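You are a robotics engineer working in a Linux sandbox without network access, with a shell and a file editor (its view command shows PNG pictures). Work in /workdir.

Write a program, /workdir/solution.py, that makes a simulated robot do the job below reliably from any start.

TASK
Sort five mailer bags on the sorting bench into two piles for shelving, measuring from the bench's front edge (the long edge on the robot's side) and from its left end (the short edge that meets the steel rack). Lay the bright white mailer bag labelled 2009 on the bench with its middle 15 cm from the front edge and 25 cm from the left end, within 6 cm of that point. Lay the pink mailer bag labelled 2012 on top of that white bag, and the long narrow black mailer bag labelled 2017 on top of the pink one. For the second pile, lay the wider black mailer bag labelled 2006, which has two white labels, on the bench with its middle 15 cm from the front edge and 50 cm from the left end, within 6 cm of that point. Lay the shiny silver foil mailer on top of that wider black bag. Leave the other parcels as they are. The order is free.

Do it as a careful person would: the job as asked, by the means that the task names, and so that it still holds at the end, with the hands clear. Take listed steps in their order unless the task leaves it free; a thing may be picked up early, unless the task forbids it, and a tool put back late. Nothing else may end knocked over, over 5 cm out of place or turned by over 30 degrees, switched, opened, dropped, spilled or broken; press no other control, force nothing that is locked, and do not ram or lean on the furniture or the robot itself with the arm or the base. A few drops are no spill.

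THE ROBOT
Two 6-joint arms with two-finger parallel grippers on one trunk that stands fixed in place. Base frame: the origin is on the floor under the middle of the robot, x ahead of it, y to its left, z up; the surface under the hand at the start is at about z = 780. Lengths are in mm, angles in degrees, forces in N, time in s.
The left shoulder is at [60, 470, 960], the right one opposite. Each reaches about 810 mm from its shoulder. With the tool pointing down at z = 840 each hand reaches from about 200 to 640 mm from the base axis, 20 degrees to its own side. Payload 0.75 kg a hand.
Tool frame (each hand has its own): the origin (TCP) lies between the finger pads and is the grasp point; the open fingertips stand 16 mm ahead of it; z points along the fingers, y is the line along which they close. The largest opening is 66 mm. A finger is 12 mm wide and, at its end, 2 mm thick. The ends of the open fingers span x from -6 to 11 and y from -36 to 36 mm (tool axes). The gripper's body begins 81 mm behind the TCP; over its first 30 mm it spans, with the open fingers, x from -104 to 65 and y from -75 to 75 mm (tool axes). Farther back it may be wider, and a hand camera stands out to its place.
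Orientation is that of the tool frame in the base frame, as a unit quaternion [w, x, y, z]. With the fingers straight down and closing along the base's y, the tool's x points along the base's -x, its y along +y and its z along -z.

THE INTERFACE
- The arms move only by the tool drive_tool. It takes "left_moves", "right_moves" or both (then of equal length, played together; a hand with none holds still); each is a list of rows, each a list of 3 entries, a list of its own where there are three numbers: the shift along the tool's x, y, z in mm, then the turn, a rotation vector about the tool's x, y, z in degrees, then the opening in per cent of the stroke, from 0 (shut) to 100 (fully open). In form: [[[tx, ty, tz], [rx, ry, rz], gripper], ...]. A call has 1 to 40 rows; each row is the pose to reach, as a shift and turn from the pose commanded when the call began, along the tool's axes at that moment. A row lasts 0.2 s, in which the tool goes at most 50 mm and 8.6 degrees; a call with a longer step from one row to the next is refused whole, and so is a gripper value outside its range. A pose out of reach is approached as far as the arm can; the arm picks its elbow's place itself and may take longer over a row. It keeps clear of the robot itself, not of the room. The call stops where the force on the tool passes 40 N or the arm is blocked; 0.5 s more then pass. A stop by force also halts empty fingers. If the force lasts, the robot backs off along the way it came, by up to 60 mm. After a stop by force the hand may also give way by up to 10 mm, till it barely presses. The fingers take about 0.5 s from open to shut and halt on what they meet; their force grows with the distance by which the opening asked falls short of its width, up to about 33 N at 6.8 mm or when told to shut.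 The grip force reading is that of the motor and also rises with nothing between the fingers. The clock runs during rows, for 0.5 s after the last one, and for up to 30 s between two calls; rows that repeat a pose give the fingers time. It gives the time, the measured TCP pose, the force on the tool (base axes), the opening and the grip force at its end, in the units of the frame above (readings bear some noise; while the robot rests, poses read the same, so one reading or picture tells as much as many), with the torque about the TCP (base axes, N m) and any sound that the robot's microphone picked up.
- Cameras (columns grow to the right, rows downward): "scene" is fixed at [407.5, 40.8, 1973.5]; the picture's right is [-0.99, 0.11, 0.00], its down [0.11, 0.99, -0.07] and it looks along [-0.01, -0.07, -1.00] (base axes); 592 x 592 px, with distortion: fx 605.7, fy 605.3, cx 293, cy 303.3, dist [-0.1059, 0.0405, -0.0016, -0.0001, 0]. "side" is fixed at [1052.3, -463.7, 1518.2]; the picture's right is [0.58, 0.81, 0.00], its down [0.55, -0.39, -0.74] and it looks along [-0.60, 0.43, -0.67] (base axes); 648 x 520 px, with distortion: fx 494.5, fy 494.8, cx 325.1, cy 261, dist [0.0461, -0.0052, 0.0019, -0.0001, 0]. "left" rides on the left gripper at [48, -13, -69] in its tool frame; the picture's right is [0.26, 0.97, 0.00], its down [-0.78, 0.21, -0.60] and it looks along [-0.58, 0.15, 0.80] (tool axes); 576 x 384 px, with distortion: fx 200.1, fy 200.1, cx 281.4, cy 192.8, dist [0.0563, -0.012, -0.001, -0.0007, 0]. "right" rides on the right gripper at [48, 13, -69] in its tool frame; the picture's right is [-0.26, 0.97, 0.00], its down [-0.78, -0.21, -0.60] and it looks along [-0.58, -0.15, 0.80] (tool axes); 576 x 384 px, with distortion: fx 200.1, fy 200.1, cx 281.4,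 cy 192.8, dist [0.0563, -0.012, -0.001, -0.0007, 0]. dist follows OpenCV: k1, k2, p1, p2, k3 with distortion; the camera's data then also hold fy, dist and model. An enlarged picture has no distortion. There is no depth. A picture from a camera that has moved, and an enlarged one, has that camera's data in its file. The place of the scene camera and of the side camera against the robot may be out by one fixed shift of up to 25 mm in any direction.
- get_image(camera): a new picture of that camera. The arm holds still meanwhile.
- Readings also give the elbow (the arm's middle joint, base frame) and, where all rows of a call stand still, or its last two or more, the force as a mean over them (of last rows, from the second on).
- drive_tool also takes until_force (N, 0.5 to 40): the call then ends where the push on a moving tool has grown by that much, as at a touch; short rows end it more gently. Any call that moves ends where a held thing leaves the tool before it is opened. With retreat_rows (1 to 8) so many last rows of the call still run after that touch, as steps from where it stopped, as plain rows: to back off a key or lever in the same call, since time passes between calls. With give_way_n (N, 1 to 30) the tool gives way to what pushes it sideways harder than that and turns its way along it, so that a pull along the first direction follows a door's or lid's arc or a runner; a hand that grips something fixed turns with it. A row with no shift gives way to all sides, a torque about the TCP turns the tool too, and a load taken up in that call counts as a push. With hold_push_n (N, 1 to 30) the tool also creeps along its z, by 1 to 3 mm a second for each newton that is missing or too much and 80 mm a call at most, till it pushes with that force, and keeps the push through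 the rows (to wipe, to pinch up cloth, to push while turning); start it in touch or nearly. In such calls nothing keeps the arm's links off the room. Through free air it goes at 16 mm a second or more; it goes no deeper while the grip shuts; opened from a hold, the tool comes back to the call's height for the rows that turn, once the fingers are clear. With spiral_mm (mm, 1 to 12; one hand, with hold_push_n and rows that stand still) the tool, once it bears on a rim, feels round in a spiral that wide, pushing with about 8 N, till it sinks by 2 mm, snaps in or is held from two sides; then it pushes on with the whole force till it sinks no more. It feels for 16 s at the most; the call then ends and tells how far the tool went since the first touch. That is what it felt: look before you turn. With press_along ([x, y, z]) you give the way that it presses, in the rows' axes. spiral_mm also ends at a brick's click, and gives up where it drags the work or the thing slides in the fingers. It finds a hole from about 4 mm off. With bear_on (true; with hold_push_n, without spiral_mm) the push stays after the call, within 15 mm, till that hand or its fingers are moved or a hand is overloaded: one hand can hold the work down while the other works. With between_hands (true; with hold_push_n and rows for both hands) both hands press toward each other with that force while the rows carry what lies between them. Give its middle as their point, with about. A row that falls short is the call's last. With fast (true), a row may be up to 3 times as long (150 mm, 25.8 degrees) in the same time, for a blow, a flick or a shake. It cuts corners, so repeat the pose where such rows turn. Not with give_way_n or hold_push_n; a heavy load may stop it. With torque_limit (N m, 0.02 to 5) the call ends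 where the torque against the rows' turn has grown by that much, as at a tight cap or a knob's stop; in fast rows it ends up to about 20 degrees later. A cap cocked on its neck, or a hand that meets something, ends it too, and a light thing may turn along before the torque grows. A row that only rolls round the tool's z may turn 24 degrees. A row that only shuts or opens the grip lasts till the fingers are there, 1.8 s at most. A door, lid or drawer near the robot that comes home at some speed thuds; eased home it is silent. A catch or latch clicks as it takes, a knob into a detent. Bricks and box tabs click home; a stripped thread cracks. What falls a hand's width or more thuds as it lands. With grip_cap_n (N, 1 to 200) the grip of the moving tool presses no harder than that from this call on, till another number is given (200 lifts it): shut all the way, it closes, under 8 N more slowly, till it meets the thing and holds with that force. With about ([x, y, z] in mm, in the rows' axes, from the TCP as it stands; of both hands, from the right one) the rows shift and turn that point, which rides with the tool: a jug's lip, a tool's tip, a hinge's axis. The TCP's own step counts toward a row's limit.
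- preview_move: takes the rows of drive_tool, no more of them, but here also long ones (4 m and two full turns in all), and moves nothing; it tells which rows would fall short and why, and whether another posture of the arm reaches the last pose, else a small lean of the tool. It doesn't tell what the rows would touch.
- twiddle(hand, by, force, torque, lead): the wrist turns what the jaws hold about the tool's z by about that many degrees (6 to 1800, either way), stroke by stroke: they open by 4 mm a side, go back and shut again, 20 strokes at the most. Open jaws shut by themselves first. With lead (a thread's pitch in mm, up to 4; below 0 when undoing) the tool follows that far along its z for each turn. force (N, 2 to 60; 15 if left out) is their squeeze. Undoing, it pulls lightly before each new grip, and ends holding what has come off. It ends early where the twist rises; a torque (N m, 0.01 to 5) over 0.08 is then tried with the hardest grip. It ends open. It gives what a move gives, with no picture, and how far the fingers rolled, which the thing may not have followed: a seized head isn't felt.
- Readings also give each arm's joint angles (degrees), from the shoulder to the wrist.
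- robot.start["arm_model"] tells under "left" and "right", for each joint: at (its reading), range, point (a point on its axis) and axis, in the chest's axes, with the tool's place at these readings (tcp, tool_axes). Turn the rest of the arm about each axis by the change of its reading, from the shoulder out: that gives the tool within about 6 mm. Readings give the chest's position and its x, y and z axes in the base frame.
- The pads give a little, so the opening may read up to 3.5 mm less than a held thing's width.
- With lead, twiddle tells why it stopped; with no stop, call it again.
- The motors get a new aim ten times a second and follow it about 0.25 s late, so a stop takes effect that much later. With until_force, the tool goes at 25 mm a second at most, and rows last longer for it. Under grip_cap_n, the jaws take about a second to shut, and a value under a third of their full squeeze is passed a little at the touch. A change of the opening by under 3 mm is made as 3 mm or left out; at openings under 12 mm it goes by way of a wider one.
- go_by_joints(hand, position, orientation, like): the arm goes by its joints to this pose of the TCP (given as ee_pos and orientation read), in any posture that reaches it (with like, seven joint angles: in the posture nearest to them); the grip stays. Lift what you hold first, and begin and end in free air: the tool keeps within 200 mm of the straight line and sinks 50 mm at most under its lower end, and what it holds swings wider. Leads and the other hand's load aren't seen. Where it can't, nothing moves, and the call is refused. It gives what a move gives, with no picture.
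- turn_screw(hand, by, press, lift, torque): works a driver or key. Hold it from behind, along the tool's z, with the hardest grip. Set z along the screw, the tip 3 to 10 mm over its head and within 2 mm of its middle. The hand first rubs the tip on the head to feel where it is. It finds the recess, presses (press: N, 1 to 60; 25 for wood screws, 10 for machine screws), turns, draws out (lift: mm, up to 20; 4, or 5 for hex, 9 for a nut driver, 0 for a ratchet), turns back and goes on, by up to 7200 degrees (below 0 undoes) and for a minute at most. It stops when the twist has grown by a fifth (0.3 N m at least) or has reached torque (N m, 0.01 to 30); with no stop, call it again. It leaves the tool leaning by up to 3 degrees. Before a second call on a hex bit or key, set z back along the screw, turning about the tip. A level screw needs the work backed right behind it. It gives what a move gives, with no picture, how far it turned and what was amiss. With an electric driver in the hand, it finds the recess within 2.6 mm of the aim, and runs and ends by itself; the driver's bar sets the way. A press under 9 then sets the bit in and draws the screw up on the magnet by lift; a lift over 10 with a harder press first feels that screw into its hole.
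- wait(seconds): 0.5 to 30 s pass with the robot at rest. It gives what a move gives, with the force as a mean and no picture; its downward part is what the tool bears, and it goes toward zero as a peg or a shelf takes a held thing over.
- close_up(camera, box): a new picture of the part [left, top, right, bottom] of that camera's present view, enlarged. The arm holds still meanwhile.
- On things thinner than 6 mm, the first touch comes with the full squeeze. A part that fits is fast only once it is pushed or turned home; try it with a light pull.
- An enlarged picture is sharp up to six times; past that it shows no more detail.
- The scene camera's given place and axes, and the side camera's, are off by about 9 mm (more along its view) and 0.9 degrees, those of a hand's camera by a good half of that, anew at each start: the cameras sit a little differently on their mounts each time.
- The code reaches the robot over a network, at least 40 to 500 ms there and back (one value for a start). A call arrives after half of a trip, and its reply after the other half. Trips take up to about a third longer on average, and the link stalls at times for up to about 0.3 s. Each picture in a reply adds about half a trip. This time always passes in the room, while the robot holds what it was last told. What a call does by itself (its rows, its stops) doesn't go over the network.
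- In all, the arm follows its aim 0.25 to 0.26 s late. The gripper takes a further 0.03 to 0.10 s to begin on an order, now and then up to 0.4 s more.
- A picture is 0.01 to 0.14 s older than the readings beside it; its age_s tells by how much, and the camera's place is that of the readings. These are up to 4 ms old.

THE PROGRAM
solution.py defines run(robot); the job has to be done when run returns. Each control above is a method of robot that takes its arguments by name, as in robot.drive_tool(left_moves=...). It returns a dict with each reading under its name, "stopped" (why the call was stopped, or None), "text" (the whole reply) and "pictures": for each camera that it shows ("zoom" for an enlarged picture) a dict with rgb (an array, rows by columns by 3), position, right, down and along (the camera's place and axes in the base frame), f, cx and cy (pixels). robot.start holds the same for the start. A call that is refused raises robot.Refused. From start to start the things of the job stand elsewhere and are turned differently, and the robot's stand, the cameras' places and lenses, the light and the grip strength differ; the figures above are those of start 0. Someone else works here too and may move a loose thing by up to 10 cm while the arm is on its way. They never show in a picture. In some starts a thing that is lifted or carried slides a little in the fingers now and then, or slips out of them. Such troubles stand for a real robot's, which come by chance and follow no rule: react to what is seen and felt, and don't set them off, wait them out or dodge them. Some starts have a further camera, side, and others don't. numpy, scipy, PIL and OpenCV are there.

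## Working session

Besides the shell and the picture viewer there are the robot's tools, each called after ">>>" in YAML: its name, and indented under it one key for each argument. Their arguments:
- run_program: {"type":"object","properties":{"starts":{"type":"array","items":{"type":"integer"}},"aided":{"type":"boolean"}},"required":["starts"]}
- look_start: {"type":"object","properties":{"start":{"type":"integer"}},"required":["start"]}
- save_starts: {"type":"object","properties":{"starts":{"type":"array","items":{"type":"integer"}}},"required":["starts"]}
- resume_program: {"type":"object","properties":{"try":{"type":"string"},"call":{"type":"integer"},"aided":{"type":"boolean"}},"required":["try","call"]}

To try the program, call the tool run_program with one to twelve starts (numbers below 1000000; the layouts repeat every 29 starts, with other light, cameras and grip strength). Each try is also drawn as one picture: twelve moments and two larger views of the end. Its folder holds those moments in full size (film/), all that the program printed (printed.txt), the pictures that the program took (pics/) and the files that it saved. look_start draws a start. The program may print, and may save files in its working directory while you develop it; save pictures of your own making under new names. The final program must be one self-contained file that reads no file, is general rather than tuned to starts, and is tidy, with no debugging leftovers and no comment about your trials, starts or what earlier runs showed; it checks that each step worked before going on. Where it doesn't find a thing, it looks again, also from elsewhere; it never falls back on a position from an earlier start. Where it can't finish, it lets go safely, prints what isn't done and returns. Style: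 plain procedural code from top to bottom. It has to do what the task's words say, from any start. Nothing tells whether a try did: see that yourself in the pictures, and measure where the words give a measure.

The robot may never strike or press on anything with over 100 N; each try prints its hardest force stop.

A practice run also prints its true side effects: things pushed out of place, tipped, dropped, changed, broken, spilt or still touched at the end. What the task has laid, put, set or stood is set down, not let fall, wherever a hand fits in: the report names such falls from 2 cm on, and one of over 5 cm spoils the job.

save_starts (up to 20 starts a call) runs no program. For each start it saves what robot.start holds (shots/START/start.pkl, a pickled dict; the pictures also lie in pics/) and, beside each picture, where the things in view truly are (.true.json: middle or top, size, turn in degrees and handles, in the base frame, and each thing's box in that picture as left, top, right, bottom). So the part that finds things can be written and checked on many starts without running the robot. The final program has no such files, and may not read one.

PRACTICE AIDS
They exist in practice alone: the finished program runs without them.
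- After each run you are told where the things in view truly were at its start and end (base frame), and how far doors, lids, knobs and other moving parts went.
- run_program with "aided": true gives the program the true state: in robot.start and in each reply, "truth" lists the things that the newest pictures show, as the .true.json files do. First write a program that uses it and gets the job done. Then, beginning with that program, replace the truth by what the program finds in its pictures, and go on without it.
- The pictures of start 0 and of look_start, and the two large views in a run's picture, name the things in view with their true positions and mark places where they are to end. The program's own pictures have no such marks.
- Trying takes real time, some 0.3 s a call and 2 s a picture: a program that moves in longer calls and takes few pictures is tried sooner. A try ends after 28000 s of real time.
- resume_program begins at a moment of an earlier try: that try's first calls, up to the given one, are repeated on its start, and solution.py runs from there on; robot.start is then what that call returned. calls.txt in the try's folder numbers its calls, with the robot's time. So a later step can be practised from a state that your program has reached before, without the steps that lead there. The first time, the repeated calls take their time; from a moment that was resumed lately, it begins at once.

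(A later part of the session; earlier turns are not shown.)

```bash
cd /workdir; cat dev/main.py
```

```text
"""Sort five mailer bags on the bench into two piles.

The scene camera finds the bench's edges and the bags. Each bag is pinched at
its middle from above, carried low and set down, and a new picture after every
move decides what comes next. Lengths are in mm, angles in degrees.
"""
import cv2
import numpy as np
from scipy.spatial.transform import Rotation

# ---------------------------------------------------------------- the job

BENCH_Z = 780.0
BENCH_DEPTH = 750.0
RACK_DEPTH = 280.0                # this far from the front edge, the rack is near the bench's left end
SEAM = 16.0                       # height of a lying bag's outline over what bears it

# Outline, thickness and colour of each bag, the push in N with which open fingers raise a fold of it,
# what it is to lie on (another bag, or a point on the bench: from the front edge, from the left end)
# and how near to the middle of that.
BAGS = {
    "white": dict(title="white bag 2009", size=(212, 152), thick=42, colour="white", push=13,
                  on=(150, 250), near=28),
    "pink": dict(title="pink bag 2012", size=(165, 132), thick=33, colour="pink", push=16,
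                 on="white", near=28),
    "long": dict(title="long black bag 2017", size=(230, 108), thick=38, colour="black", push=18,
                 on="pink", near=34),
    "wide": dict(title="wide black bag 2006", size=(202, 162), thick=34, colour="black", push=13,
                 on=(150, 500), near=28),
    "foil": dict(title="foil mailer", size=(190, 118), thick=30, colour="foil", push=13,
                 on="wide", near=34),
}

# How much a spot of each colour speaks for a bag's lying there.
LOOKS = {
    "white": dict(white=1.0, label=1.0, foil=0.2, other=0.1, bench=-1.0, black=-0.5, pink=-0.5, card=-1.0),
    "pink": dict(white=0.0, label=0.0, foil=0.0, other=-0.2, bench=-1.0, black=-0.5, pink=1.0, card=-1.0),
    "long": dict(white=-0.1, label=-0.1, foil=-0.1, other=0.1, bench=-1.0, black=1.0, pink=-0.7, card=-1.0),
    "wide": dict(white=0.5, label=0.5, foil=0.1, other=0.4, bench=-1.0, black=1.0, pink=-0.7, card=-1.0),
    "foil": dict(white=0.2, label=0.1, foil=1.0, other=0.2, bench=-1.0, black=-0.5, pink=-0.7, card=-1.0),
}

MOST_TRIES = 9                    # moves spent on any one bag
PILE_PUSH = 9.5                   # N; a harder push on a pile would pinch the bag below as well

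# Rise and opening, stage by stage. Film can cling to a fingertip, and comes off if the fingers move as they rise.
RELEASE = ((0, 60), (29, 60), (29, 100), (49, 100), (49, 45), (49, 100), (90, 100))

# ---------------------------------------------------------------- the robot

SHOULDER = {"left": np.array([60.0, 470.0, 960.0]), "right": np.array([60.0, -470.0, 960.0])}
PARK = {"left": np.array([250.0, 640.0, 1020.0]), "right": np.array([250.0, -640.0, 1020.0])}
LOOKOUT = {"left": np.array([250.0, 130.0, 1160.0]), "right": np.array([250.0, -170.0, 1160.0])}
TRAVEL_Z = 985.0
UPPER_ARM, FOREARM, HAND, FINGERTIP = 306.0, 300.0, 200.0, 16.0
STRETCH = 586.0                   # farthest comfortable place of the wrist from the shoulder
EASY_REACH, FAR_REACH = 640.0, 715.0
DOWN = np.diag([-1.0, 1.0, -1.0])
UP = np.array([0.0, 0.0, 1.0])

# Corners of the gripper's body, in tool axes.
BODY = np.array([[x, y, z] for z in (-81.0, -125.0)
                 for x, y in ((-104, -35), (-104, 35), (-35, -75), (-35, 75), (65, -75), (65, 75))])

# Top views cover this grid of base frame points.
CELL = 3.0
GRID = np.stack(np.meshgrid(np.arange(60, 1000, CELL), np.arange(-700, 700, CELL), indexing="ij"), -1)


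# ---------------------------------------------------------------- geometry

def ramp(value, low, high):
    """0 at low, 1 at high, and level beyond them."""
    return np.clip((value - low) / (high - low), 0.0, 1.0)


def unit(angle):
    return np.array([np.cos(np.radians(angle)), np.sin(np.radians(angle))])


def fold(angle):
    """The angle between two lines, from -90 to 90."""
    return (angle + 90.0) % 180.0 - 90.0


def turn(axis, angle):
    return Rotation.from_euler(axis, angle, degrees=True).as_matrix()


def at_height(xy, z):
    return np.concatenate([xy, np.full(xy.shape[:-1] + (1,), z)], -1)


def tool_axes(yaw, lean=0.0):
    """Fingers down, leaning out toward yaw, and closing level across it."""
    return turn("z", yaw) @ turn("y", -lean) @ DOWN


def heading(hand, xy):
    return np.degrees(np.arctan2(xy[1] - SHOULDER[hand][1], xy[0] - SHOULDER[hand][0]))


def reach(hand, xy):
    return np.linalg.norm(xy - SHOULDER[hand][:2], axis=-1)


def comfortable(hand, position, axes):
    """Whether the arm takes this pose without stretching out or straightening its wrist."""
    wrist = position - HAND * axes[:, 2] - SHOULDER[hand]
    span = np.linalg.norm(wrist)
    if not 200.0 < span < STRETCH:
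        return False
    rise = np.degrees(np.arcsin(wrist[2] / span))
    bend = np.degrees(np.arccos((FOREARM ** 2 + span ** 2 - UPPER_ARM ** 2) / (2 * FOREARM * span)))
    out, up = unit(rise - bend)
    forearm = np.append(out * wrist[:2] / np.linalg.norm(wrist[:2]), up)
    return forearm @ axes[:, 2] < np.cos(np.radians(18.0))


def reachable_pose(hand, position, axes, opening):
    """The pose, drawn toward the shoulder as far as the arm needs."""
    wrist = position - HAND * axes[:, 2] - SHOULDER[hand]
    most = np.sqrt(max(STRETCH ** 2 - wrist[2] ** 2, 0.0))
    return position - np.append(wrist[:2], 0.0) * max(0.0, 1.0 - most / np.linalg.norm(wrist[:2])), axes, opening


def inside(points, middle, angle, size):
    """How deep points lie within a rectangle (below 0: outside it)."""
    offset = points - middle
    return np.minimum(size[0] / 2 - np.abs(offset @ unit(angle)), size[1] / 2 - np.abs(offset @ unit(angle + 90)))


def on_bench(job, points):
    """Distance of points from the bench's front edge and from its left end."""
    offset = points - job["corner"]
    return offset @ unit(job["angle"]), offset @ unit(job["angle"] - 90)


def footprint(job, name, points=GRID):
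    bag = job["bags"][name]
    return inside(points, bag["at"], bag["angle"], BAGS[name]["size"])


def overlap(job, name, middle, angle, other):
    """The area in mm2 that a bag lying at middle shares with another bag."""
    shared = (inside(GRID, middle, angle, BAGS[name]["size"]) > 5) & (footprint(job, other) > 5)
    return shared.sum() * CELL ** 2


def laid_before(job, name):
    """The known bags that can lie under this one."""
    return [other for other in job["order"][:job["order"].index(name)] if other in job["bags"]]


def lying_on(job, name):
    """The bags that lie on this one, the topmost last."""
    bag = job["bags"][name]
    return [other for other in job["order"][job["order"].index(name) + 1:]
            if other in job["bags"] and overlap(job, name, bag["at"], bag["angle"], other) > 1500]


def bearing_height(job, name, xy):
    """The height over the bench of what bears a bag whose middle is at xy."""
    return max([0.0] + [(job["bags"][other]["level"] + BAGS[other]["thick"]) * ramp(footprint(job, other, xy), -25, 25)
                        for other in laid_before(job, name)])


# ---------------------------------------------------------------- moving the hands
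# A pose is (position, axes, opening); job["aim"] holds each hand's last one.

def measured(job, hand):
    w, x, y, z = job["reading"][hand + "_orientation"]
    return np.array(job["reading"][hand + "_ee_pos"], float), Rotation.from_quat([x, y, z, w]).as_matrix()


def glide(start, end, step=40.0, swing=7.0):
    """Poses that lead from start to end, easing in and out."""
    spin = Rotation.from_matrix(start[1].T @ end[1]).as_rotvec()
    rows = max(np.linalg.norm(end[0] - start[0]) / step, np.degrees(np.linalg.norm(spin)) / swing)
    weights = np.ones(int(np.ceil(rows + 1.0)))
    weights[[0, -1]] = 0.5
    return [(start[0] + (end[0] - start[0]) * part, start[1] @ Rotation.from_rotvec(spin * part).as_matrix(), end[2])
            for part in np.cumsum(weights) / weights.sum()]


def drive(job, hand, poses):
    """Play poses on one hand. Gives why it did not get to the last one, or None."""
    for first in range(0, len(poses), 40):
        part = poses[first:first + 40]
        origin, axes, _ = job["aim"][hand]
        rows = [[(axes.T @ (position - origin)).tolist(),
                 Rotation.from_matrix(axes.T @ goal).as_rotvec(degrees=True).tolist(), float(opening)]
                for position, goal, opening in part]
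        try:
            job["reading"] = job["robot"].drive_tool(**{hand + "_moves": rows})
        except job["robot"].Refused:
            return "refused"
        if job["reading"]["stopped"]:
            job["aim"][hand] = (*measured(job, hand), part[-1][2])
            return job["reading"]["stopped"]
        job["aim"][hand] = part[-1]
    return "fell short" if np.linalg.norm(measured(job, hand)[0] - poses[-1][0]) > 60 else None


def go(job, hand, *stations, step=48.0):
    poses = [job["aim"][hand]]
    for station in stations:
        poses += glide(poses[-1], station, step)
    return drive(job, hand, poses[1:])


def gate(job, hand, xy, axes, opening):
    """The pose over the front of the bench from which xy is reached straight on, clear of the rack."""
    back = max(0.0, on_bench(job, xy)[0] - 170.0)
    return reachable_pose(hand, at_height(xy - back * unit(job["angle"]), TRAVEL_Z), axes, opening)


def park(job, hand):
    """Take the empty hand out of the cameras' way."""
    home = (PARK[hand], tool_axes(heading(hand, PARK[hand])), 100)
    for _ in range(2):
        position, axes, opening = job["aim"][hand]
        low = "corner" in job and position[2] < TRAVEL_Z - 15
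        if not go(job, hand, *([gate(job, hand, position[:2], axes, opening)] if low else []), home):
            break
    # An absolute move restores the arm's usual posture and ends any drift between aim and command.
    x, y, z, w = Rotation.from_matrix(home[1]).as_quat()
    try:
        job["reading"] = job["robot"].go_by_joints(hand=hand, position=home[0].tolist(), orientation=[w, x, y, z],
                                                   like=list(job["robot"].start[hand + "_joint angles"]))
        job["aim"][hand] = (*measured(job, hand), 100) if job["reading"]["stopped"] else home
    except job["robot"].Refused:
        job["aim"][hand] = (*measured(job, hand), 100)


# ---------------------------------------------------------------- pictures

def project(camera, points):
    offset = np.asarray(points, float) - camera["position"]
    depth = np.maximum(offset @ camera["along"], 1.0)
    x, y = offset @ camera["right"] / depth, offset @ camera["down"] / depth
    if "dist" in camera:
        k1, k2, p1, p2, k3 = camera["dist"]
        r2 = np.minimum(x * x + y * y, 3.2)
        k = 1 + k1 * r2 + k2 * r2 ** 2 + k3 * r2 ** 3
        x, y = x * k + 2 * p1 * x * y + p2 * (r2 + 2 * x * x), y * k + p1 * (r2 + 2 * y * y) + 2 * p2 * x * y
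    return np.stack([camera["f"] * x + camera["cx"], camera.get("fy", camera["f"]) * y + camera["cy"]], -1)


def along_sight(camera, points, z):
    """Where the lines of sight through these points meet the level z."""
    eye = np.asarray(camera["position"], float)
    return eye[:2] + (points[..., :2] - eye[:2]) * (z - eye[2]) / (points[..., 2:] - eye[2])


def top_view(camera, z, grid=GRID):
    """The picture laid out on the level z, and which cells it shows."""
    pixel = project(camera, at_height(grid, z)).astype(np.float32)
    height, width = camera["rgb"].shape[:2]
    seen = (pixel > 1).all(-1) & (pixel[..., 0] < width - 2) & (pixel[..., 1] < height - 2)
    rgb = cv2.GaussianBlur(camera["rgb"].astype(np.float32), (0, 0), 0.6)
    return cv2.remap(rgb, pixel[..., 0], pixel[..., 1], cv2.INTER_LINEAR, borderMode=cv2.BORDER_REPLICATE), seen


def blur(image, mm):
    return cv2.GaussianBlur(image.astype(np.float32), (0, 0), mm / CELL)


def sample(image, points):
    cell = ((points - GRID[0, 0]) / CELL).astype(np.float32)
    return cv2.remap(image.astype(np.float32), cell[..., 1], cell[..., 0], cv2.INTER_LINEAR)


def match(image, angle, size, rim=0.0):
    """For each cell, the sum of image over a rectangle around it (or its rim), per rectangle's area."""
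    half = int(np.hypot(*size) / 2 / CELL + 1.5 * rim / CELL) + 2
    cells = np.stack(np.meshgrid(*[np.arange(-half, half + 1) * CELL] * 2, indexing="ij"), -1)
    depth = inside(cells, np.zeros(2), angle, size)
    shape = ramp(depth, -5, -9) * ramp(depth, -rim - 4, -rim) if rim else ramp(depth, -4, 4)
    total = cv2.filter2D(image.astype(np.float32), -1, shape.astype(np.float32), borderType=cv2.BORDER_CONSTANT)
    return total * CELL ** 2 / (size[0] * size[1])


def behind_arms(job, camera):
    """The cells of a top view that the arms hide."""
    hidden = np.zeros(GRID.shape[:2], np.uint8)
    ball = np.vstack([np.eye(3), -np.eye(3), np.array(np.meshgrid(*[[-0.6, 0.6]] * 3)).reshape(3, -1).T])
    for hand in SHOULDER:
        position, axes = measured(job, hand)
        elbow, wrist = np.array(job["reading"][hand + "_elbow"], float), position - HAND * axes[:, 2]
        body = position + BODY @ axes.T
        tips = position + np.array([[0, -36, FINGERTIP], [0, 36, FINGERTIP]]) @ axes.T
        roots = position + np.array([[[x, y, -52] for x in (-12, 12)] for y in (-45, 45)]) @ axes.T
        parts = [([tip, *root], 9) for tip, root in zip(tips, roots)]
        parts += [(body, 12), (np.vstack([body[2:], tips]), 12), ([position - 100 * axes[:, 2], wrist], 55),
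                  ([wrist, elbow], 55), ([elbow, SHOULDER[hand]], 70)]
        for ends, radius in parts:
            points = (np.array(ends)[:, None] + radius * ball).reshape(-1, 3)
            if points[:, 2].max() < camera["position"][2] - 2:
                cells = (along_sight(camera, points, BENCH_Z + SEAM) - GRID[0, 0]) / CELL
                cv2.fillConvexPoly(hidden, cv2.convexHull(cells[:, ::-1].astype(np.int32)), 1)
    return hidden > 0


def take_picture(job, name):
    """A new picture. A hand goes up over the bench for its own and comes back."""
    if name in SHOULDER:
        go(job, name, (LOOKOUT[name], tool_axes(0.0), 100))
    camera = dict(job["robot"].get_image(camera=name)["pictures"][name])
    camera["position"] = np.asarray(camera["position"], float) + (job["shift"] if name == "scene" else 0.0)
    camera["hidden"] = behind_arms(job, camera)
    if name in SHOULDER:
        park(job, name)
    return camera


def spare_cameras(job):
    return [name for name in ("side", "left", "right") if name in job["robot"].start["pictures"]]


# ---------------------------------------------------------------- finding the bench and the bags

def find_bench(camera):
    """The bench's front left corner, the direction of its depth, and how clear the edges are (0 to 1)."""
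    rgb, seen = top_view(camera, BENCH_Z)
    seen &= ~camera["hidden"]
    light = np.log(rgb.mean(-1) + 4)
    middle = seen & (np.abs(GRID[..., 0] - 520) < 220) & (np.abs(GRID[..., 1]) < 280)
< truncated lines 330-557 >
... + 4) - np.log(shut.mean(-1) + 4), (0, 0), 0.8) > 0.35
    count, labels, stats, _ = cv2.connectedComponentsWithStats((darker & seen).astype(np.uint8))
    if count < 2 or stats[1:, cv2.CC_STAT_AREA].max() < 150:
        return None
    fingers = grid[labels == 1 + stats[1:, cv2.CC_STAT_AREA].argmax()]
    forward = tip[:2] - along_sight(scene, tip - 30 * axes[:, 2], tip[2])
    ahead = fingers @ forward / np.linalg.norm(forward)
    offset = tip[:2] - fingers[ahead > ahead.max() - 4].mean(0)
    return offset if np.linalg.norm(offset) < 70 else None


def calibrate(job):
    """Correct the scene camera's place by where it sees the fingertips over bare bench."""
    depth, across = on_bench(job, GRID)
    taken = job["clutter"] | (depth < 0) | (across < 0)
    for name in job["bags"]:
        taken |= footprint(job, name) > 0
    room = cv2.distanceTransform((~taken).astype(np.uint8), cv2.DIST_L2, 3) * CELL
    offsets = []
    for hand in SHOULDER:
        aside = np.abs(GRID[..., 1] - SHOULDER[hand][1])
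        merit = np.minimum(room, 110) - np.abs(GRID[..., 0] - 430) * 0.3 - np.abs(aside - 400) * 0.3
        merit[(depth > RACK_DEPTH) | (reach(hand, GRID) > EASY_REACH)] = -np.inf
        offset = fingertip_offset(job, hand, GRID[np.unravel_index(merit.argmax(), merit.shape)])
        park(job, hand)
        if offset is not None:
            offsets.append(offset)
    if offsets:
        job["shift"] = np.append(np.mean(offsets, 0), 0.0)
        for bag in job["bags"].values():
            bag["at"] = bag["at"] + job["shift"][:2]


# ---------------------------------------------------------------- moving a bag

def lean_for_laying(hand, place, yaw, lean):
    """A lean with which a hand can lay a bag at place, if possible the one it has. None if out of reach."""
    for end_lean in (min(lean, 33), 0, 18, 33):
        axes = tool_axes(yaw, end_lean)
        if all(comfortable(hand, place + z * UP, axes) for z in (25, 90)):
            return end_lean
    return None


def plan_move(job, hand, name, goal, angle, level):
    """How a hand takes a bag to goal: pinch point, yaw, lean and the turn on the way. None if out of reach."""
    bag, size = job["bags"][name], BAGS[name]["size"]
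    facing = heading(hand, bag["at"])
    wish = fold(angle - bag["angle"])
    # Best are upright fingers that close across the bag's width, and a bag that ends in line with its base.
    options = []
    for lean in range(0, 49, 3):
        for yaw in facing + np.arange(-90, 91, 10):
            for spin in {wish, wish - 180 * np.sign(wish), 0.7 * wish, 0.4 * wish, 0.0}:
                twist = abs(yaw + spin - heading(hand, goal))
                cost = (lean + 1.5 * max(0, lean - 33) + 0.17 * size[0] / size[1] * abs(fold(yaw - bag["angle"]))
                        + 0.4 * abs(fold(wish - spin)) + 0.05 * abs(spin) + 0.04 * twist + 0.08 * abs(yaw - facing))
                if twist < 130:
                    options.append((cost, lean, yaw, spin))

    # The soft arm draws in a little as it lets go, less so on a pile that yields.
    draw_in = 10 * ramp(level, 75, 30) * unit(heading(hand, goal))
    best, least = None, np.inf
    for cost, lean, yaw, spin in sorted(options):
        if cost >= least:
            break
        axes = tool_axes(yaw, lean)
        for pull in (0, 12, 25, 40, 55, 75, 95):
            pinch = bag["at"] - pull * unit(facing)
            depth, across = on_bench(job, pinch + (BODY @ axes.T)[:, :2])
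            if depth.max() > RACK_DEPTH:
                pinch = pinch + max(0.0, 18.0 - across.min()) * unit(job["angle"] - 90)
            if footprint(job, name, pinch) < 15 or not comfortable(
                    hand, at_height(pinch, BENCH_Z + bag["level"] + 15), axes):
                continue
            place = goal + turn("z", spin)[:2, :2] @ (pinch - bag["at"]) + draw_in
            end_lean = lean_for_laying(hand, at_height(place, BENCH_Z + level), yaw + spin, lean)
            if end_lean is not None:
                cost += 0.7 * np.linalg.norm(pinch - bag["at"]) + (0 if end_lean == min(lean, 33) else 50)
                if cost < least:
                    least, best = cost, dict(hand=hand, name=name, goal=goal, level=level, pinch=pinch, place=place,
                                             yaw=yaw, lean=lean, spin=spin, axes=axes,
                                             end_axes=tool_axes(yaw + spin, end_lean))
                break
    return best


def height_on_the_way(job, move):
    """The top of the highest other bag that the carried one passes over."""
    bag, highest = job["bags"][move["name"]], 0.0
    for other in set(job["bags"]) - {move["name"]}:
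        outline = GRID[footprint(job, other) > 8][::5]
        for part in np.linspace(0, 1, 9):
            middle, angle = bag["at"] + (move["goal"] - bag["at"]) * part, bag["angle"] + move["spin"] * part
            if (inside(outline, middle, angle, BAGS[move["name"]]["size"]) > 0).any():
                highest = max(highest, job["bags"][other]["level"] + BAGS[other]["thick"])
    return highest


def press_on_bag(job, move):
    """Press the open fingers into the bag. True if they are there, and the bag still is."""
    hand, name, pinch = move["hand"], move["name"], move["pinch"]
    bag, axes = job["bags"][name], move["axes"]
    tips_on_bench = BENCH_Z - FINGERTIP * axes[2, 2]
    highest = max(other["level"] for other in job["bags"].values())
    above = reachable_pose(hand, at_height(pinch, tips_on_bench + highest + 85), axes, 100)
    if go(job, hand, gate(job, hand, pinch, tool_axes(move["yaw"], move["lean"] / 2), 100), above, step=36.0):
        return False

    # The arm is softer far out, so it is aimed deeper there. It then goes on
    # till it meets the push, which on a pile grows with each new try.
    push = np.interp(bag["level"], (0, 25), (BAGS[name]["push"], PILE_PUSH + np.clip(job["tries"][name] - 3, 0, 4)))
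    bottom = tips_on_bench + np.interp(reach(hand, pinch), (330, 560), (6, 1))
    z = bottom + 0.85 * bag["level"]
    for _ in range(5):
        if go(job, hand, (at_height(pinch, z), axes, 100), step=22.0):
            if measured(job, hand)[0][2] > z + 25:
                return False
            break
        deeper = min(2.5 * (push - job["reading"][hand + "_contact_force"][2]), z - bottom + 12)
        if deeper < 3:
            break
        z -= deeper

    # Someone may have moved the bag meanwhile. The arm hides much of it, so one doubt in a row is enough.
    bags, lacking = survey(job, take_picture(job, "scene"), [name])
    job["doubted"] = not job["doubted"] and (bool(lacking) or np.linalg.norm(bags[name]["at"] - bag["at"]) > 35)
    return not job["doubted"]


def carry_bag(job, move):
    """Pinch the bag, carry it and lower it. Notes where it should now be, and whether it was set down."""
    hand, name, axes, end_axes = move["hand"], move["name"], move["axes"], move["end_axes"]
    bag, pressed = job["bags"][name], job["aim"][hand][0]
    tips_on_bench = BENCH_Z - FINGERTIP * axes[2, 2]
    # The bag stays just over the bench, unless its drooping ends have to clear another one.
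    over = height_on_the_way(job, move)
    carry = tips_on_bench + (over + 25 + 0.22 * BAGS[name]["size"][0] if over else 22)

    def aloft(xy, facing):
        sag = np.interp(reach(hand, xy), (360, 690), (15, 45))
        return reachable_pose(hand, at_height(xy, carry + sag), facing, 0)

    # All in one call, since the film creeps out of the fingers with time. A row that
    # only shut them would wait for them, so the first rows move by a hair.
    lifted, arrived = aloft(move["pinch"], axes), aloft(move["place"], end_axes)
    lowered = (at_height(move["place"], tips_on_bench + move["level"] + 6), end_axes, 0)
    poses = [(pressed + 0.3 * (row % 2) * UP, axes, 0) for row in range(3)]
    poses += glide(poses[-1], lifted) + glide(lifted, arrived) + glide(arrived, lowered, 30.0)
    # Once the bag is down, the aim comes back up just enough to take the arm's push off it.
    poses += [(lowered[0] + rise * UP, end_axes, 0) for rise in (0, 9, 18)]
    trouble = drive(job, hand, poses)

    position, axes = measured(job, hand)
    job["order"] = [other for other in job["order"] if other != name] + [name]
    if trouble and np.linalg.norm(position - lowered[0]) > 20:
        level = bearing_height(job, name, position[:2])
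        job["bags"][name] = dict(bag, at=position[:2], level=level)
        job["set_down"].discard(name)
        if "left the tool" not in trouble:
            go(job, hand, (at_height(position[:2], min(position[2], tips_on_bench + level + 6)), axes, 0), step=15.0)
        return
    job["bags"][name] = dict(bag, at=move["goal"], level=move["level"], angle=bag["angle"] + move["spin"])
    # Pinched film can read as no opening at all; after a long move the next picture tells if it came along.
    if trouble or job["reading"][hand + "_opening"] > 0.1 or np.linalg.norm(move["goal"] - bag["at"]) > 80:
        job["set_down"].add(name)


def let_go(job, hand):
    """Open the fingers and draw them up out of the bag."""
    position, axes, opening = job["aim"][hand]
    away = (UP - axes[:, 2]) / 2
    for rise, opening in RELEASE if opening == 0 else RELEASE[-1:]:
        pose = reachable_pose(hand, position + rise * away, axes, opening) if rise else (position, axes, opening)
        if go(job, hand, pose, step=25.0):
            go(job, hand, pose, step=25.0)


# ---------------------------------------------------------------- what to do next

def belong_under(name):
    base = BAGS[name]["on"]
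    return belong_under(base) + [base] if base in BAGS else []


def destination(job, name):
    """Where a bag is to lie: its middle, its angle and the height of what bears it."""
    base = BAGS[name]["on"]
    if base in BAGS:
        below = job["bags"][base]
        return below["at"], below["angle"], below["level"] + BAGS[base]["thick"]
    square = job["angle"] + 90 * np.round((job["bags"][name]["angle"] - job["angle"]) / 90)
    return job["corner"] + base[0] * unit(job["angle"]) + base[1] * unit(job["angle"] - 90), square, 0.0


def in_place(job, name):
    """Whether a bag has been set down where it belongs, on the right things and on nothing else."""
    if name not in job["set_down"] or any(other not in job["bags"] for other in belong_under(name) + [name]):
        return False
    beneath = [other for other in laid_before(job, name) if name in lying_on(job, other)]
    if beneath != belong_under(name):
        return False
    # A bag that bears another, or has often been moved, is not taken up again for a small error.
    tolerance = BAGS[name]["near"] + (12 if lying_on(job, name) or job["tries"][name] >= 4 else 0)
    return np.linalg.norm(job["bags"][name]["at"] - destination(job, name)[0]) < tolerance


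def free_spot(job, name, hand, next_hand, waiting):
    """A bare place on the bench for a bag that hand brings and next_hand fetches, out of the waiting bag's way."""
    bag = job["bags"][name]
    depth, across = on_bench(job, GRID)
    taken = job["clutter"] | (depth < 0) | (across < np.where(depth > RACK_DEPTH, 100, 30))
    for other in job["bags"]:
        if other != name:
            taken |= footprint(job, other) > -8
    if waiting != name:
        taken |= inside(GRID, *destination(job, waiting)[:2], BAGS[waiting]["size"]) > 0
    near, far = np.sort([reach(hand, GRID), reach(next_hand, GRID)], 0)
    effort = (0.1 * np.linalg.norm(GRID - bag["at"], axis=-1) + np.maximum(near - 590, 0) + np.maximum(far - 590, 0)
              + 5 * np.maximum(far - 690, 0) + 5 * np.maximum(300 - near, 0))
    options = []
    for angle in (bag["angle"], job["angle"], job["angle"] + 90):
        cost = effort + 3000 * match(taken, angle, np.array(BAGS[name]["size"]) + 20.0)
        cell = np.unravel_index(cost.argmin(), cost.shape)
        options.append((cost[cell] + 0.5 * abs(fold(angle - bag["angle"])), angle, cell))
    _, angle, cell = min(options)
    return GRID[cell], angle, 0.0


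def next_move(job, wanted):
    """The move that brings this bag nearer to its place, or clears the way for it. None if no hand can."""
    goal, angle, level = destination(job, wanted)
    in_the_way = lying_on(job, wanted) + [other for other in job["bags"] if other not in belong_under(wanted) + [wanted]
                                          and overlap(job, wanted, goal, angle, other) > 600]
    name = max(in_the_way, key=job["order"].index, default=wanted)
    while lying_on(job, name):
        name = lying_on(job, name)[-1]
    bag = job["bags"][name]
    fetcher = layer = min(SHOULDER, key=lambda hand: reach(hand, bag["at"]))

    move = None
    if not in_the_way:
        layer = min(SHOULDER, key=lambda hand: (reach(hand, goal) > EASY_REACH,
                                                max(reach(hand, bag["at"]), reach(hand, goal))))
        if reach(layer, bag["at"]) < FAR_REACH:
            move = plan_move(job, layer, name, goal, angle, level)
    # Failing that, the nearer hand puts it where the other can take it, or at least draws it closer.
    move = move or plan_move(job, fetcher, name, *free_spot(job, name, fetcher, layer, wanted))
    if not move and reach(fetcher, bag["at"]) > EASY_REACH:
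        move = plan_move(job, fetcher, name, bag["at"] - 90 * unit(heading(fetcher, bag["at"])), bag["angle"], 0.0)
    return move


def next_bag(job):
    """The first bag that is not in place and can be laid now, or None."""
    for name in BAGS:
        if (name in job["bags"] and job["tries"][name] < MOST_TRIES and not in_place(job, name)
                and all(in_place(job, other) for other in belong_under(name))):
            return name
    return None


def run(robot):
    job = dict(robot=robot, reading=robot.start, aim={}, shift=np.zeros(3), doubted=False,
               bags={}, clutter=np.zeros(GRID.shape[:2], bool),
               order=list(BAGS),          # a bag can lie only on those before it
               set_down=set(), tries=dict.fromkeys(BAGS, 0))
    for hand in SHOULDER:
        job["aim"][hand] = (*measured(job, hand), 100)
    for hand in SHOULDER:
        park(job, hand)

    if not locate_bench(job):
        print("Not done: the bench's edges were not found, so no bag was moved.")
        return
    locate_bags(job)
    calibrate(job)
    locate_bench(job)
    locate_bags(job)

    while name := next_bag(job):
        job["tries"][name] += 1
        move = next_move(job, name)
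        if move:
            if press_on_bag(job, move):
                carry_bag(job, move)
            let_go(job, move["hand"])
            park(job, move["hand"])
        locate_bags(job)

    undone = [BAGS[name]["title"] + (" is not in place" if name in job["bags"] else " was not found")
              for name in BAGS if not in_place(job, name)]
    print("Not done: " + "; ".join(undone) + "." if undone else "Both piles are laid.")
```

```bash
cd /workdir; ls runs | tail -30; ls dev; cat dev/wrap.py
```

```text
025_start1006
025_start1007
025_start1008
025_start1009
025_start1010
025_start1011
026_start1002
026_start1008
026_start1012
026_start1013
026_start1014
026_start1015
026_start1016
026_start1017
026_start1018
026_start1019
026_start1020
026_start1021
027_start1012
027_start1022
027_start1023
027_start1024
027_start1025
027_start1026
027_start1027
027_start1028
027_start1029
027_start1030
027_start1031
027_start1032
an.py
an2.py
an3.py
bq.py
bq2.py
common.py
corners.pkl
crop.py
e1.py
e2.py
e3.py
e4.py
e5.py
ends.py
exp1.py
exp2.py
exp3.py
full.py
lg.py
lib.py
m.png
m0.png
m1.png
m2.png
m3.png
main.py
main_016.py
main_017.py
main_021.py
main_025.py
main_old.py
mk.sh
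mk2.sh
mv.py
rel.py
rel2.py
rep5.py
replay.py
res8.py
rp.py
rp_main.pkl
ru.py
sc.pkl
sc.py
sheet.png
sheet.py
sheet2.py
spoil.py
sv.py
tp.py
tq.py
tv.py
v1.py
wrap.py
x1.py
x2.py
z.png


# ======== dev wrapper ========
import json as _json, time as _time
_NAMES={(174,230):'white',(160,187):'pink',(235,117):'long',(176,217):'wide',(200,120):'foil'}
_D=dict(pos={},tt={},moves=[],job=None)
def _log(**k):
    open('log.jsonl','a').write(_json.dumps(k,default=lambda o:sorted(o) if isinstance(o,set) else np.round(np.asarray(o,float),2).tolist())+'\n')
def _track(r):
    if 'truth' not in r: return
    from scipy.optimize import linear_sum_assignment as lsa
    ts=[t for t in r['truth'] if 'mailer' in t['name']]
    for t in r['truth']:
        if 'bench' in t['name'] and 'top' in t: _D['c0']=np.array([t['top'][0]-130,t['top'][1]+850])
    rest=[]; got=set()
    for t in ts:
        n=_NAMES.get(tuple(int(v) for v in t['size'][:2])) if 'size' in t else None
        if n: _D['pos'][n]=np.array(t['centre'],float); _D['tt'][n]=t; got.add(n)
        elif 'size' not in t: rest.append(t)
    names=[n for n in BAGS if n not in got and n in _D['pos']]
    if rest and names:
        C=np.array([[np.linalg.norm(np.array(t['centre'])-_D['pos'][n])*0.01*(0.1 if n==_D.get('cur') else 1)+(1000 if ('foil' in t['name'])!=(n=='foil') else 0) for t in rest] for n in names])
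        if len(rest)==len(names):
            for n,t in zip(names,rest): _D['pos'][n]=np.array(t['centre'],float); _D['tt'][n]=t
        else:
            for i,j in zip(*lsa(C)):
                if C[i,j]<900: _D['pos'][names[i]]=np.array(rest[j]['centre'],float); _D['tt'][names[i]]=rest[j]
class _Spy:
    def __init__(s,r): s.r=r; s.start=r.start; s.Refused=r.Refused; s.n=0
    def __getattr__(s,k):
        f=getattr(s.r,k)
        def g(**kw):
            s.n+=1
            try: o=f(**kw)
            except s.Refused as e:
                _log(ev='refused',n=s.n,k=k,why=str(e)); _D['moves'].append('REF'); raise
            _track(o); _D['t']=o.get('time',_D.get('t'))
            if k=='drive_tool':
                h='left' if 'left_moves' in kw else 'right'; rows=kw[h+'_moves']
                _log(ev='drive',n=s.n,t=o['time'],h=h,rows=len(rows),g=rows[-1][2],p=o[h+'_ee_pos'],F=o[h+'_contact_force'],op=o[h+'_opening'],j=o[h+'_joint angles'],stop=o['stopped'],
                     bag=_D['tt'].get(_D.get('cur')),text=[l for l in o['text'].split('\n') if not l.startswith(('left_','right_','chest','time'))][:6])
            if k=='get_image' and _D.get('spoil'): _D['spoil'](kw['camera'],o['pictures'][kw['camera']],s.n)
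            return o
        return g
_take=take_picture
def take_picture(job,name):
    c=_take(job,name); c['name']=name; _D['npic']=_D.get('npic',0)+1; c['k']=_D['npic']; return c
_survey=survey
def survey(job,camera,names):
    _D['job']=job; b,d=_survey(job,camera,names)
    _log(ev='survey',n=job['robot'].n,t=_D.get('t'),cam=camera['name'],k=camera['k'],campos=camera['position'],args=[names if len(names)<5 else None],doubt=d,before=job['bags'],bags=b,order=job['order'],corner=job['corner'],angle=job['angle'],shift=job['shift'],true=_D['pos'],c0=_D.get('c0'),
         aim={h:[job['reading'][h+'_ee_pos'],job['reading'][h+'_orientation'],job['reading'][h+'_elbow']] for h in SHOULDER})
    return b,d
_fb=find_bench
def find_bench(camera):
    o=_fb(camera); _log(ev='bench',cam=camera['name'],corner=o[0],angle=o[1],q=o[2],c0=_D.get('c0')); return o
_press=press_on_bag
def press_on_bag(job,move):
    _D['cur']=move['name']; _log(ev='plan',hand=move['hand'],name=move['name'],goal=move['goal'],level=move['level'],plan=move)
    ok=_press(job,move); _D['moves'].append(move['name'][:2]+move['hand'][0].upper()+('' if ok else '?')); return ok
_drive=drive
def drive(job,hand,poses):
    t=_drive(job,hand,poses)
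    if t: _log(ev='trouble',why=t); _D['moves'].append('!' if 'left the tool' in t else 'F' if 'force' in t else t[:12])
    return t
_lg=let_go
def let_go(job,hand):
    _lg(job,hand); _log(ev='moved')
_fo=fingertip_offset
def fingertip_offset(job,hand,spot):
    o=_fo(job,hand,spot); _log(ev='cal',hand=hand,spot=spot,offset=o)
    if o is None: _D['moves'].append('nocal')
    return o
_run=run
def run(robot):
    _track(robot.start); t0=_time.time()
    _run(_Spy(robot))
    o=' '.join(_D['moves'])+f" | real {_time.time()-t0:.0f}"
    if 'c0' in _D and len(_D['pos'])==5:
        P=_D['pos']; c0=_D['c0']
        for n,b in BAGS.items():
            g=P[b['on']][:2] if b['on'] in BAGS else c0+[b['on'][0],-b['on'][1]]
            o+=f" {n[:2]} {np.linalg.norm(P[n][:2]-g):.0f}/z{P[n][2]-780:.0f}"
    print(o)
```

```bash
cd /workdir; sed -n 325,562p dev/main.py
```

```text
    rgb, seen = top_view(camera, BENCH_Z)
    seen &= ~camera["hidden"]
    light = np.log(rgb.mean(-1) + 4)
    middle = seen & (np.abs(GRID[..., 0] - 520) < 220) & (np.abs(GRID[..., 1]) < 280)
    if not middle.any():
        return None, None, 0.0
    light -= np.percentile(light[middle], 60)

    def best_edge(origin, inward, along, offsets, span):
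        points = origin + offsets[:, None, None] * inward + span[None, :, None] * along
        within, beyond = sample(light, points + 4 * inward), sample(light, points - 4 * inward)
        step = 0.7 * ramp(np.abs(within - beyond), 0, 0.25) + 0.3 * ramp(within - beyond, 0, 0.8)
        like_bench = ramp(np.maximum(np.abs(sample(light, points + 15 * inward)), np.abs(within)), 0.6, 0.3)
        shown = sample(seen, points) > 0.99
        score = (step * like_bench * np.where(within > beyond, 1.0, 0.5) * shown).mean(1)
        score = np.convolve(score / np.maximum(shown.mean(1), 0.5), np.hanning(7) / 3, "same")
        return score.max(), offsets[score.argmax()]

    front_score, front, angle = max(
        (*best_edge(np.zeros(2), unit(a), unit(a + 90), np.arange(100.0, 400), np.arange(-450.0, 300, 6)), a)
        for a in np.arange(-12, 12.1, 0.5))
    end_score, end = max(
        best_edge(front * unit(angle), unit(angle + a - 90), unit(angle + a), np.arange(-650.0, -150),
                  np.arange(10.0, BENCH_DEPTH - 40, 6)) for a in (-1.0, -0.5, 0.0, 0.5, 1.0))
    return front * unit(angle) + end * unit(angle - 90), angle, min(front_score, end_score)


def colours(job, camera):
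    """For each colour, how far each cell of the top view has it, judged against the bare bench."""
    rgb, seen = top_view(camera, BENCH_Z + SEAM)
    seen &= ~camera["hidden"]
    logs = np.log(rgb + 4)
    tone = np.dstack([logs.mean(-1), logs[..., 0] - logs[..., 1], logs[..., :2].mean(-1) - logs[..., 2]])
    rough = np.sqrt(blur((tone[..., 0] - blur(tone[..., 0], 6)) ** 2, 8))
    grain = np.sqrt(blur((tone[..., 0] - blur(tone[..., 0], 3)) ** 2, 4))
    depth, across = on_bench(job, GRID)
    bench = seen & (depth > 10) & (depth < BENCH_DEPTH - 30) & (across > 10)

    if bench.any():
        # Take off the tone of the bare bench, which changes slowly across the picture.
        plain = bench & (rough <= np.percentile(rough[bench], 45))
        smooth = blur(tone, 4)
        x, y = (GRID[..., 0] - 550) / 400, GRID[..., 1] / 600
        terms = np.dstack([np.ones_like(x), x, y, x * x, x * y, y * y])
        bare = np.median(smooth[plain], 0)
        for tolerance in (0.3, 0.15, 0.1, 0.07):
            error = np.abs(smooth - bare)
            good = plain & (error[..., 0] < tolerance) & (error[..., 1:].max(-1) < 0.03)
            rows = terms[good]
            bare = terms @ np.linalg.solve(rows.T @ rows + np.diag([1e-6] + [20.0] * 5), rows.T @ smooth[good])
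        tone -= bare

    light, red, yellow = blur(tone[..., 0], 2), blur(tone[..., 1], 3), blur(tone[..., 2], 3)
    dusky = ramp(blur(tone[..., 0], 8), 0.02, -0.12)
    tests = {
        "black": ramp(light, -0.95, -1.35),
        "card": np.maximum(ramp(yellow - red, 0.08, 0.16) * ramp(red, 0.12, 0.2), ramp(red, 0.5, 0.6)),
        "pink": ramp(red, 0.10, 0.18),
        "foil": ramp(yellow, 0.035, 0.06) * np.maximum(dusky, ramp(yellow, 0.07, 0.1)) * ramp(rough, 0.03, 0.06),
        "white": (ramp(yellow, 0.015, 0.035) * ramp(light, -0.45, -0.25)
                  * np.maximum(ramp(light, 0.0, 0.1), ramp(rough, 0.015, 0.035))),
        "label": ramp(light, 0.08, 0.16) * np.maximum(ramp(light, 0.15, 0.25), ramp(rough, 0.015, 0.035)),
        "bench": ramp(light, -0.7, -0.4) * ramp(np.abs(yellow), 0.06, 0.04) * ramp(grain, 0.08, 0.04),
        "other": 1.0,
    }
    rest, shares = seen.astype(np.float32), {}
    for colour, test in tests.items():
        shares[colour] = rest * test
        rest = rest - shares[colour]
    return shares


def likeness(name, shares):
    return sum(weight * shares[colour] for colour, weight in LOOKS[name].items())


def outline_in_view(job, camera, name):
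    """How deep each cell of a top view lies within a bag as it is known."""
    level = job["bags"][name]["level"]
    return footprint(job, name, along_sight(camera, at_height(GRID, BENCH_Z + SEAM), BENCH_Z + SEAM + level))


def fit_bag(job, camera, shares, name):
    """The outline that fits a bag best in the top view, or None if the picture does not bear it out."""
    known = job["bags"].get(name)
    level = known["level"] if known else 0.0
    eye = camera["position"][2] - BENCH_Z - SEAM
    size = np.array(BAGS[name]["size"]) * eye / (eye - level)
    depth, across = on_bench(job, GRID)
    beside = (depth < -5) | (across < -5)
    visible = sum(shares.values())

    # What other things account for says little about this bag.
    explained = job["clutter"] * (1.0 if known else 0.0)
    for other in laid_before(job, name):
        explained = np.maximum(explained, likeness(other, shares) * (outline_in_view(job, camera, other) > -5))
    support = likeness(name, shares)
    support = np.where(beside, np.minimum(support, 0.0) - 0.2, np.minimum(support, support * (1.0 - 0.75 * explained)))
    # Its own colour just outside the outline speaks against it, above all where nothing else has that colour.
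    spill = shares[BAGS[name]["colour"]] * ~beside * (5.0 if name == "pink" else 1.2)

    nearest = np.minimum(*[reach(hand, GRID) for hand in SHOULDER])
    unlikely = ramp(nearest, 780, 880) + ramp(np.minimum(depth, across), 20, 0)
    if known:
        expected = along_sight(camera, at_height(known["at"], BENCH_Z + SEAM + level), BENCH_Z + SEAM)
        away = np.linalg.norm(GRID - expected, axis=-1)
        # Near where it was last seen, it may well lie under an arm or another bag.
        support += 0.45 * (1.0 - visible) * ramp(outline_in_view(job, camera, name), -130, -90)
    else:
        away = np.full(GRID.shape[:2], np.inf)
        # Of two like things, the one within easy reach is the one to be sorted.
        unlikely += 0.3 * ramp(nearest, 680, 780)
    if name == "wide":
        # Its two labels tell it from other dark things.
        labels = match(shares["white"] + shares["label"], 0, (130, 130))
        unlikely += 0.6 * ramp(labels, 0.2, 0.05) * ramp(away, 60, 150)
    moved = 0.06 * ramp(away, 0, 60) + 0.15 * ramp(away, 60, 400)

    def attempt(angle):
        score = blur(match(support, angle, size) - match(spill, angle, size, 22.0), 4) - unlikely
        cell = np.unravel_index((score - moved).argmax(), score.shape)
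        turned = 0.03 * ramp(abs(fold(angle - known["angle"])), 0, 30) if known else 0.0
        return score[cell] - moved[cell] - turned, angle, cell, score[cell]

    coarse = max(attempt(angle) for angle in range(-90, 90, 12))[1]
    _, angle, cell, score = max(attempt(coarse + change) for change in (-8, -4, 0, 4, 8))
    outline = inside(GRID, GRID[cell], angle, size)
    shown = visible[outline > 0].mean()
    # A bag is taken to be somewhere else only if some of it shows there.
    if score < (0.27 if away[cell] < 160 else 0.42) or (away[cell] > 45 and shown < 0.15):
        return None

    # A crumpled bag does not fill its outline, so in full view its middle is halfway between its sides.
    middle, own = GRID[cell], GRID[(support > 0.5) & (outline > -9)]
    if shown > 0.9 and len(own) > 300:
        sides = np.array([unit(angle), unit(angle + 90)])
        middle = np.percentile(own @ sides.T, (4, 96), axis=0).mean(0) @ sides
    return dict(middle=middle, angle=float(angle), shown=float(shown), outline=outline)


def survey(job, camera, names):
    """The bags' places, with those of the named ones as this picture shows them, and the named ones it lacks."""
    shares, fits = colours(job, camera), {}
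    for name in reversed(job["order"]):
        if name in names:
            fits[name] = fit_bag(job, camera, shares, name)
            outline = fits[name] and fits[name]["outline"]
        else:
            outline = outline_in_view(job, camera, name) if name in job["bags"] else None
        if outline is not None:
            shares = {colour: share * ramp(outline, -2, -6) for colour, share in shares.items()}

    # From the bottom up: the higher a bag lies, the nearer it is to the camera than the top view has it.
    new = dict(job, bags=dict(job["bags"]))
    for name in filter(fits.get, job["order"]):
        seen_at = at_height(fits[name]["middle"], BENCH_Z + SEAM)
        level = job["bags"][name]["level"] if name in job["bags"] else 0.0
        for _ in range(4):
            level = bearing_height(new, name, along_sight(camera, seen_at, BENCH_Z + SEAM + level))
        new["bags"][name] = dict(at=along_sight(camera, seen_at, BENCH_Z + SEAM + level), level=level,
                                 angle=fits[name]["angle"], shown=fits[name]["shown"])
    return new["bags"], [name for name in names if not fits[name]]


def spare_picture(job, name, trusted):
    """A picture from another camera, shifted so that it agrees with the scene camera about the trusted bags."""
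    camera = take_picture(job, name)
    if trusted:
        bags, lacking = survey(job, camera, trusted)
        errors = [job["bags"][bag]["at"] - bags[bag]["at"] for bag in trusted
                  if bag not in lacking and bags[bag]["shown"] > 0.6]
        if errors:
            camera["position"] += np.append(np.median(errors, 0), 0.0)
    return camera


def locate_bench(job):
    """Find the bench's edges, also from elsewhere if the scene camera shows them poorly. True if found."""
    clearest = 0.2
    for name in ["scene"] + spare_cameras(job):
        corner, angle, clearness = find_bench(spare_picture(job, name, [] if name == "scene" else list(job["bags"])))
        if clearness > clearest:
            job["corner"], job["angle"], clearest = corner, angle, clearness
        if clearest > 0.3:
            break
    return "corner" in job


def locate_bags(job):
    """Bring the bags' places up to date, from elsewhere for those that the scene camera does not show."""
    scene = take_picture(job, "scene")
    job["bags"], lacking = survey(job, scene, list(BAGS))
    # A bag under another one stays where it was last seen.
    lacking = [name for name in lacking if name not in job["bags"] or not lying_on(job, name)]
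    for name in spare_cameras(job):
        if lacking:
            camera = spare_picture(job, name, [bag for bag in job["bags"] if bag not in lacking])
            job["bags"], lacking = survey(job, camera, lacking)
    for name in lacking:
        job["bags"].pop(name, None)

    job["clutter"] = blur(1.0 - colours(job, scene)["bench"], 6) > 0.6
    for name in job["bags"]:
        job["clutter"] &= outline_in_view(job, scene, name) < -12


# ---------------------------------------------------------------- camera to hand

def fingertip_offset(job, hand, spot):
    """Show the fingers to the scene camera, open and shut. Gives their place as read less their place as seen."""
    axes = tool_axes(job["angle"], 58.0)
    position = at_height(spot, BENCH_Z + 110.0)
    if go(job, hand, (position + 90 * UP, tool_axes(job["angle"], 30.0), 100), (position, axes, 100), step=40.0):
        return None
    scene = job["robot"].start["pictures"]["scene"]
    corners = project(scene, position + np.array([[x, y, 0.0] for x in (-90, 90) for y in (-90, 90)]))
    height, width = scene["rgb"].shape[:2]
    box = np.clip([*corners.min(0), *corners.max(0)], 0, [width, height] * 2).astype(int).tolist()
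    if min(box[2] - box[0], box[3] - box[1]) < 30:
        return None
    views = []
    for opening in (100, 0):
        if drive(job, hand, [(position, axes, opening)] * 3):
            return None
        views.append(job["robot"].close_up(camera="scene", box=box)["pictures"]["zoom"])
    position, axes = measured(job, hand)
    tip = position + FINGERTIP * axes[:, 2]

    # The shut fingers are what has turned dark; their tips are its foremost point.
    grid = tip[:2] + np.stack(np.meshgrid(*[np.arange(-80.0, 80.0)] * 2, indexing="ij"), -1)
    (spread, seen), (shut, _) = [top_view(view, tip[2], grid) for view in views]
    darker = cv2.GaussianBlur(np.log(spread.mean(-1) + 4) - np.log(shut.mean(-1) + 4), (0, 0), 0.8) > 0.35
    count, labels, stats, _ = cv2.connectedComponentsWithStats((darker & seen).astype(np.uint8))
    if count < 2 or stats[1:, cv2.CC_STAT_AREA].max() < 150:
        return None
    fingers = grid[labels == 1 + stats[1:, cv2.CC_STAT_AREA].argmax()]
    forward = tip[:2] - along_sight(scene, tip - 30 * axes[:, 2], tip[2])
    ahead = fingers @ forward / np.linalg.norm(forward)
```

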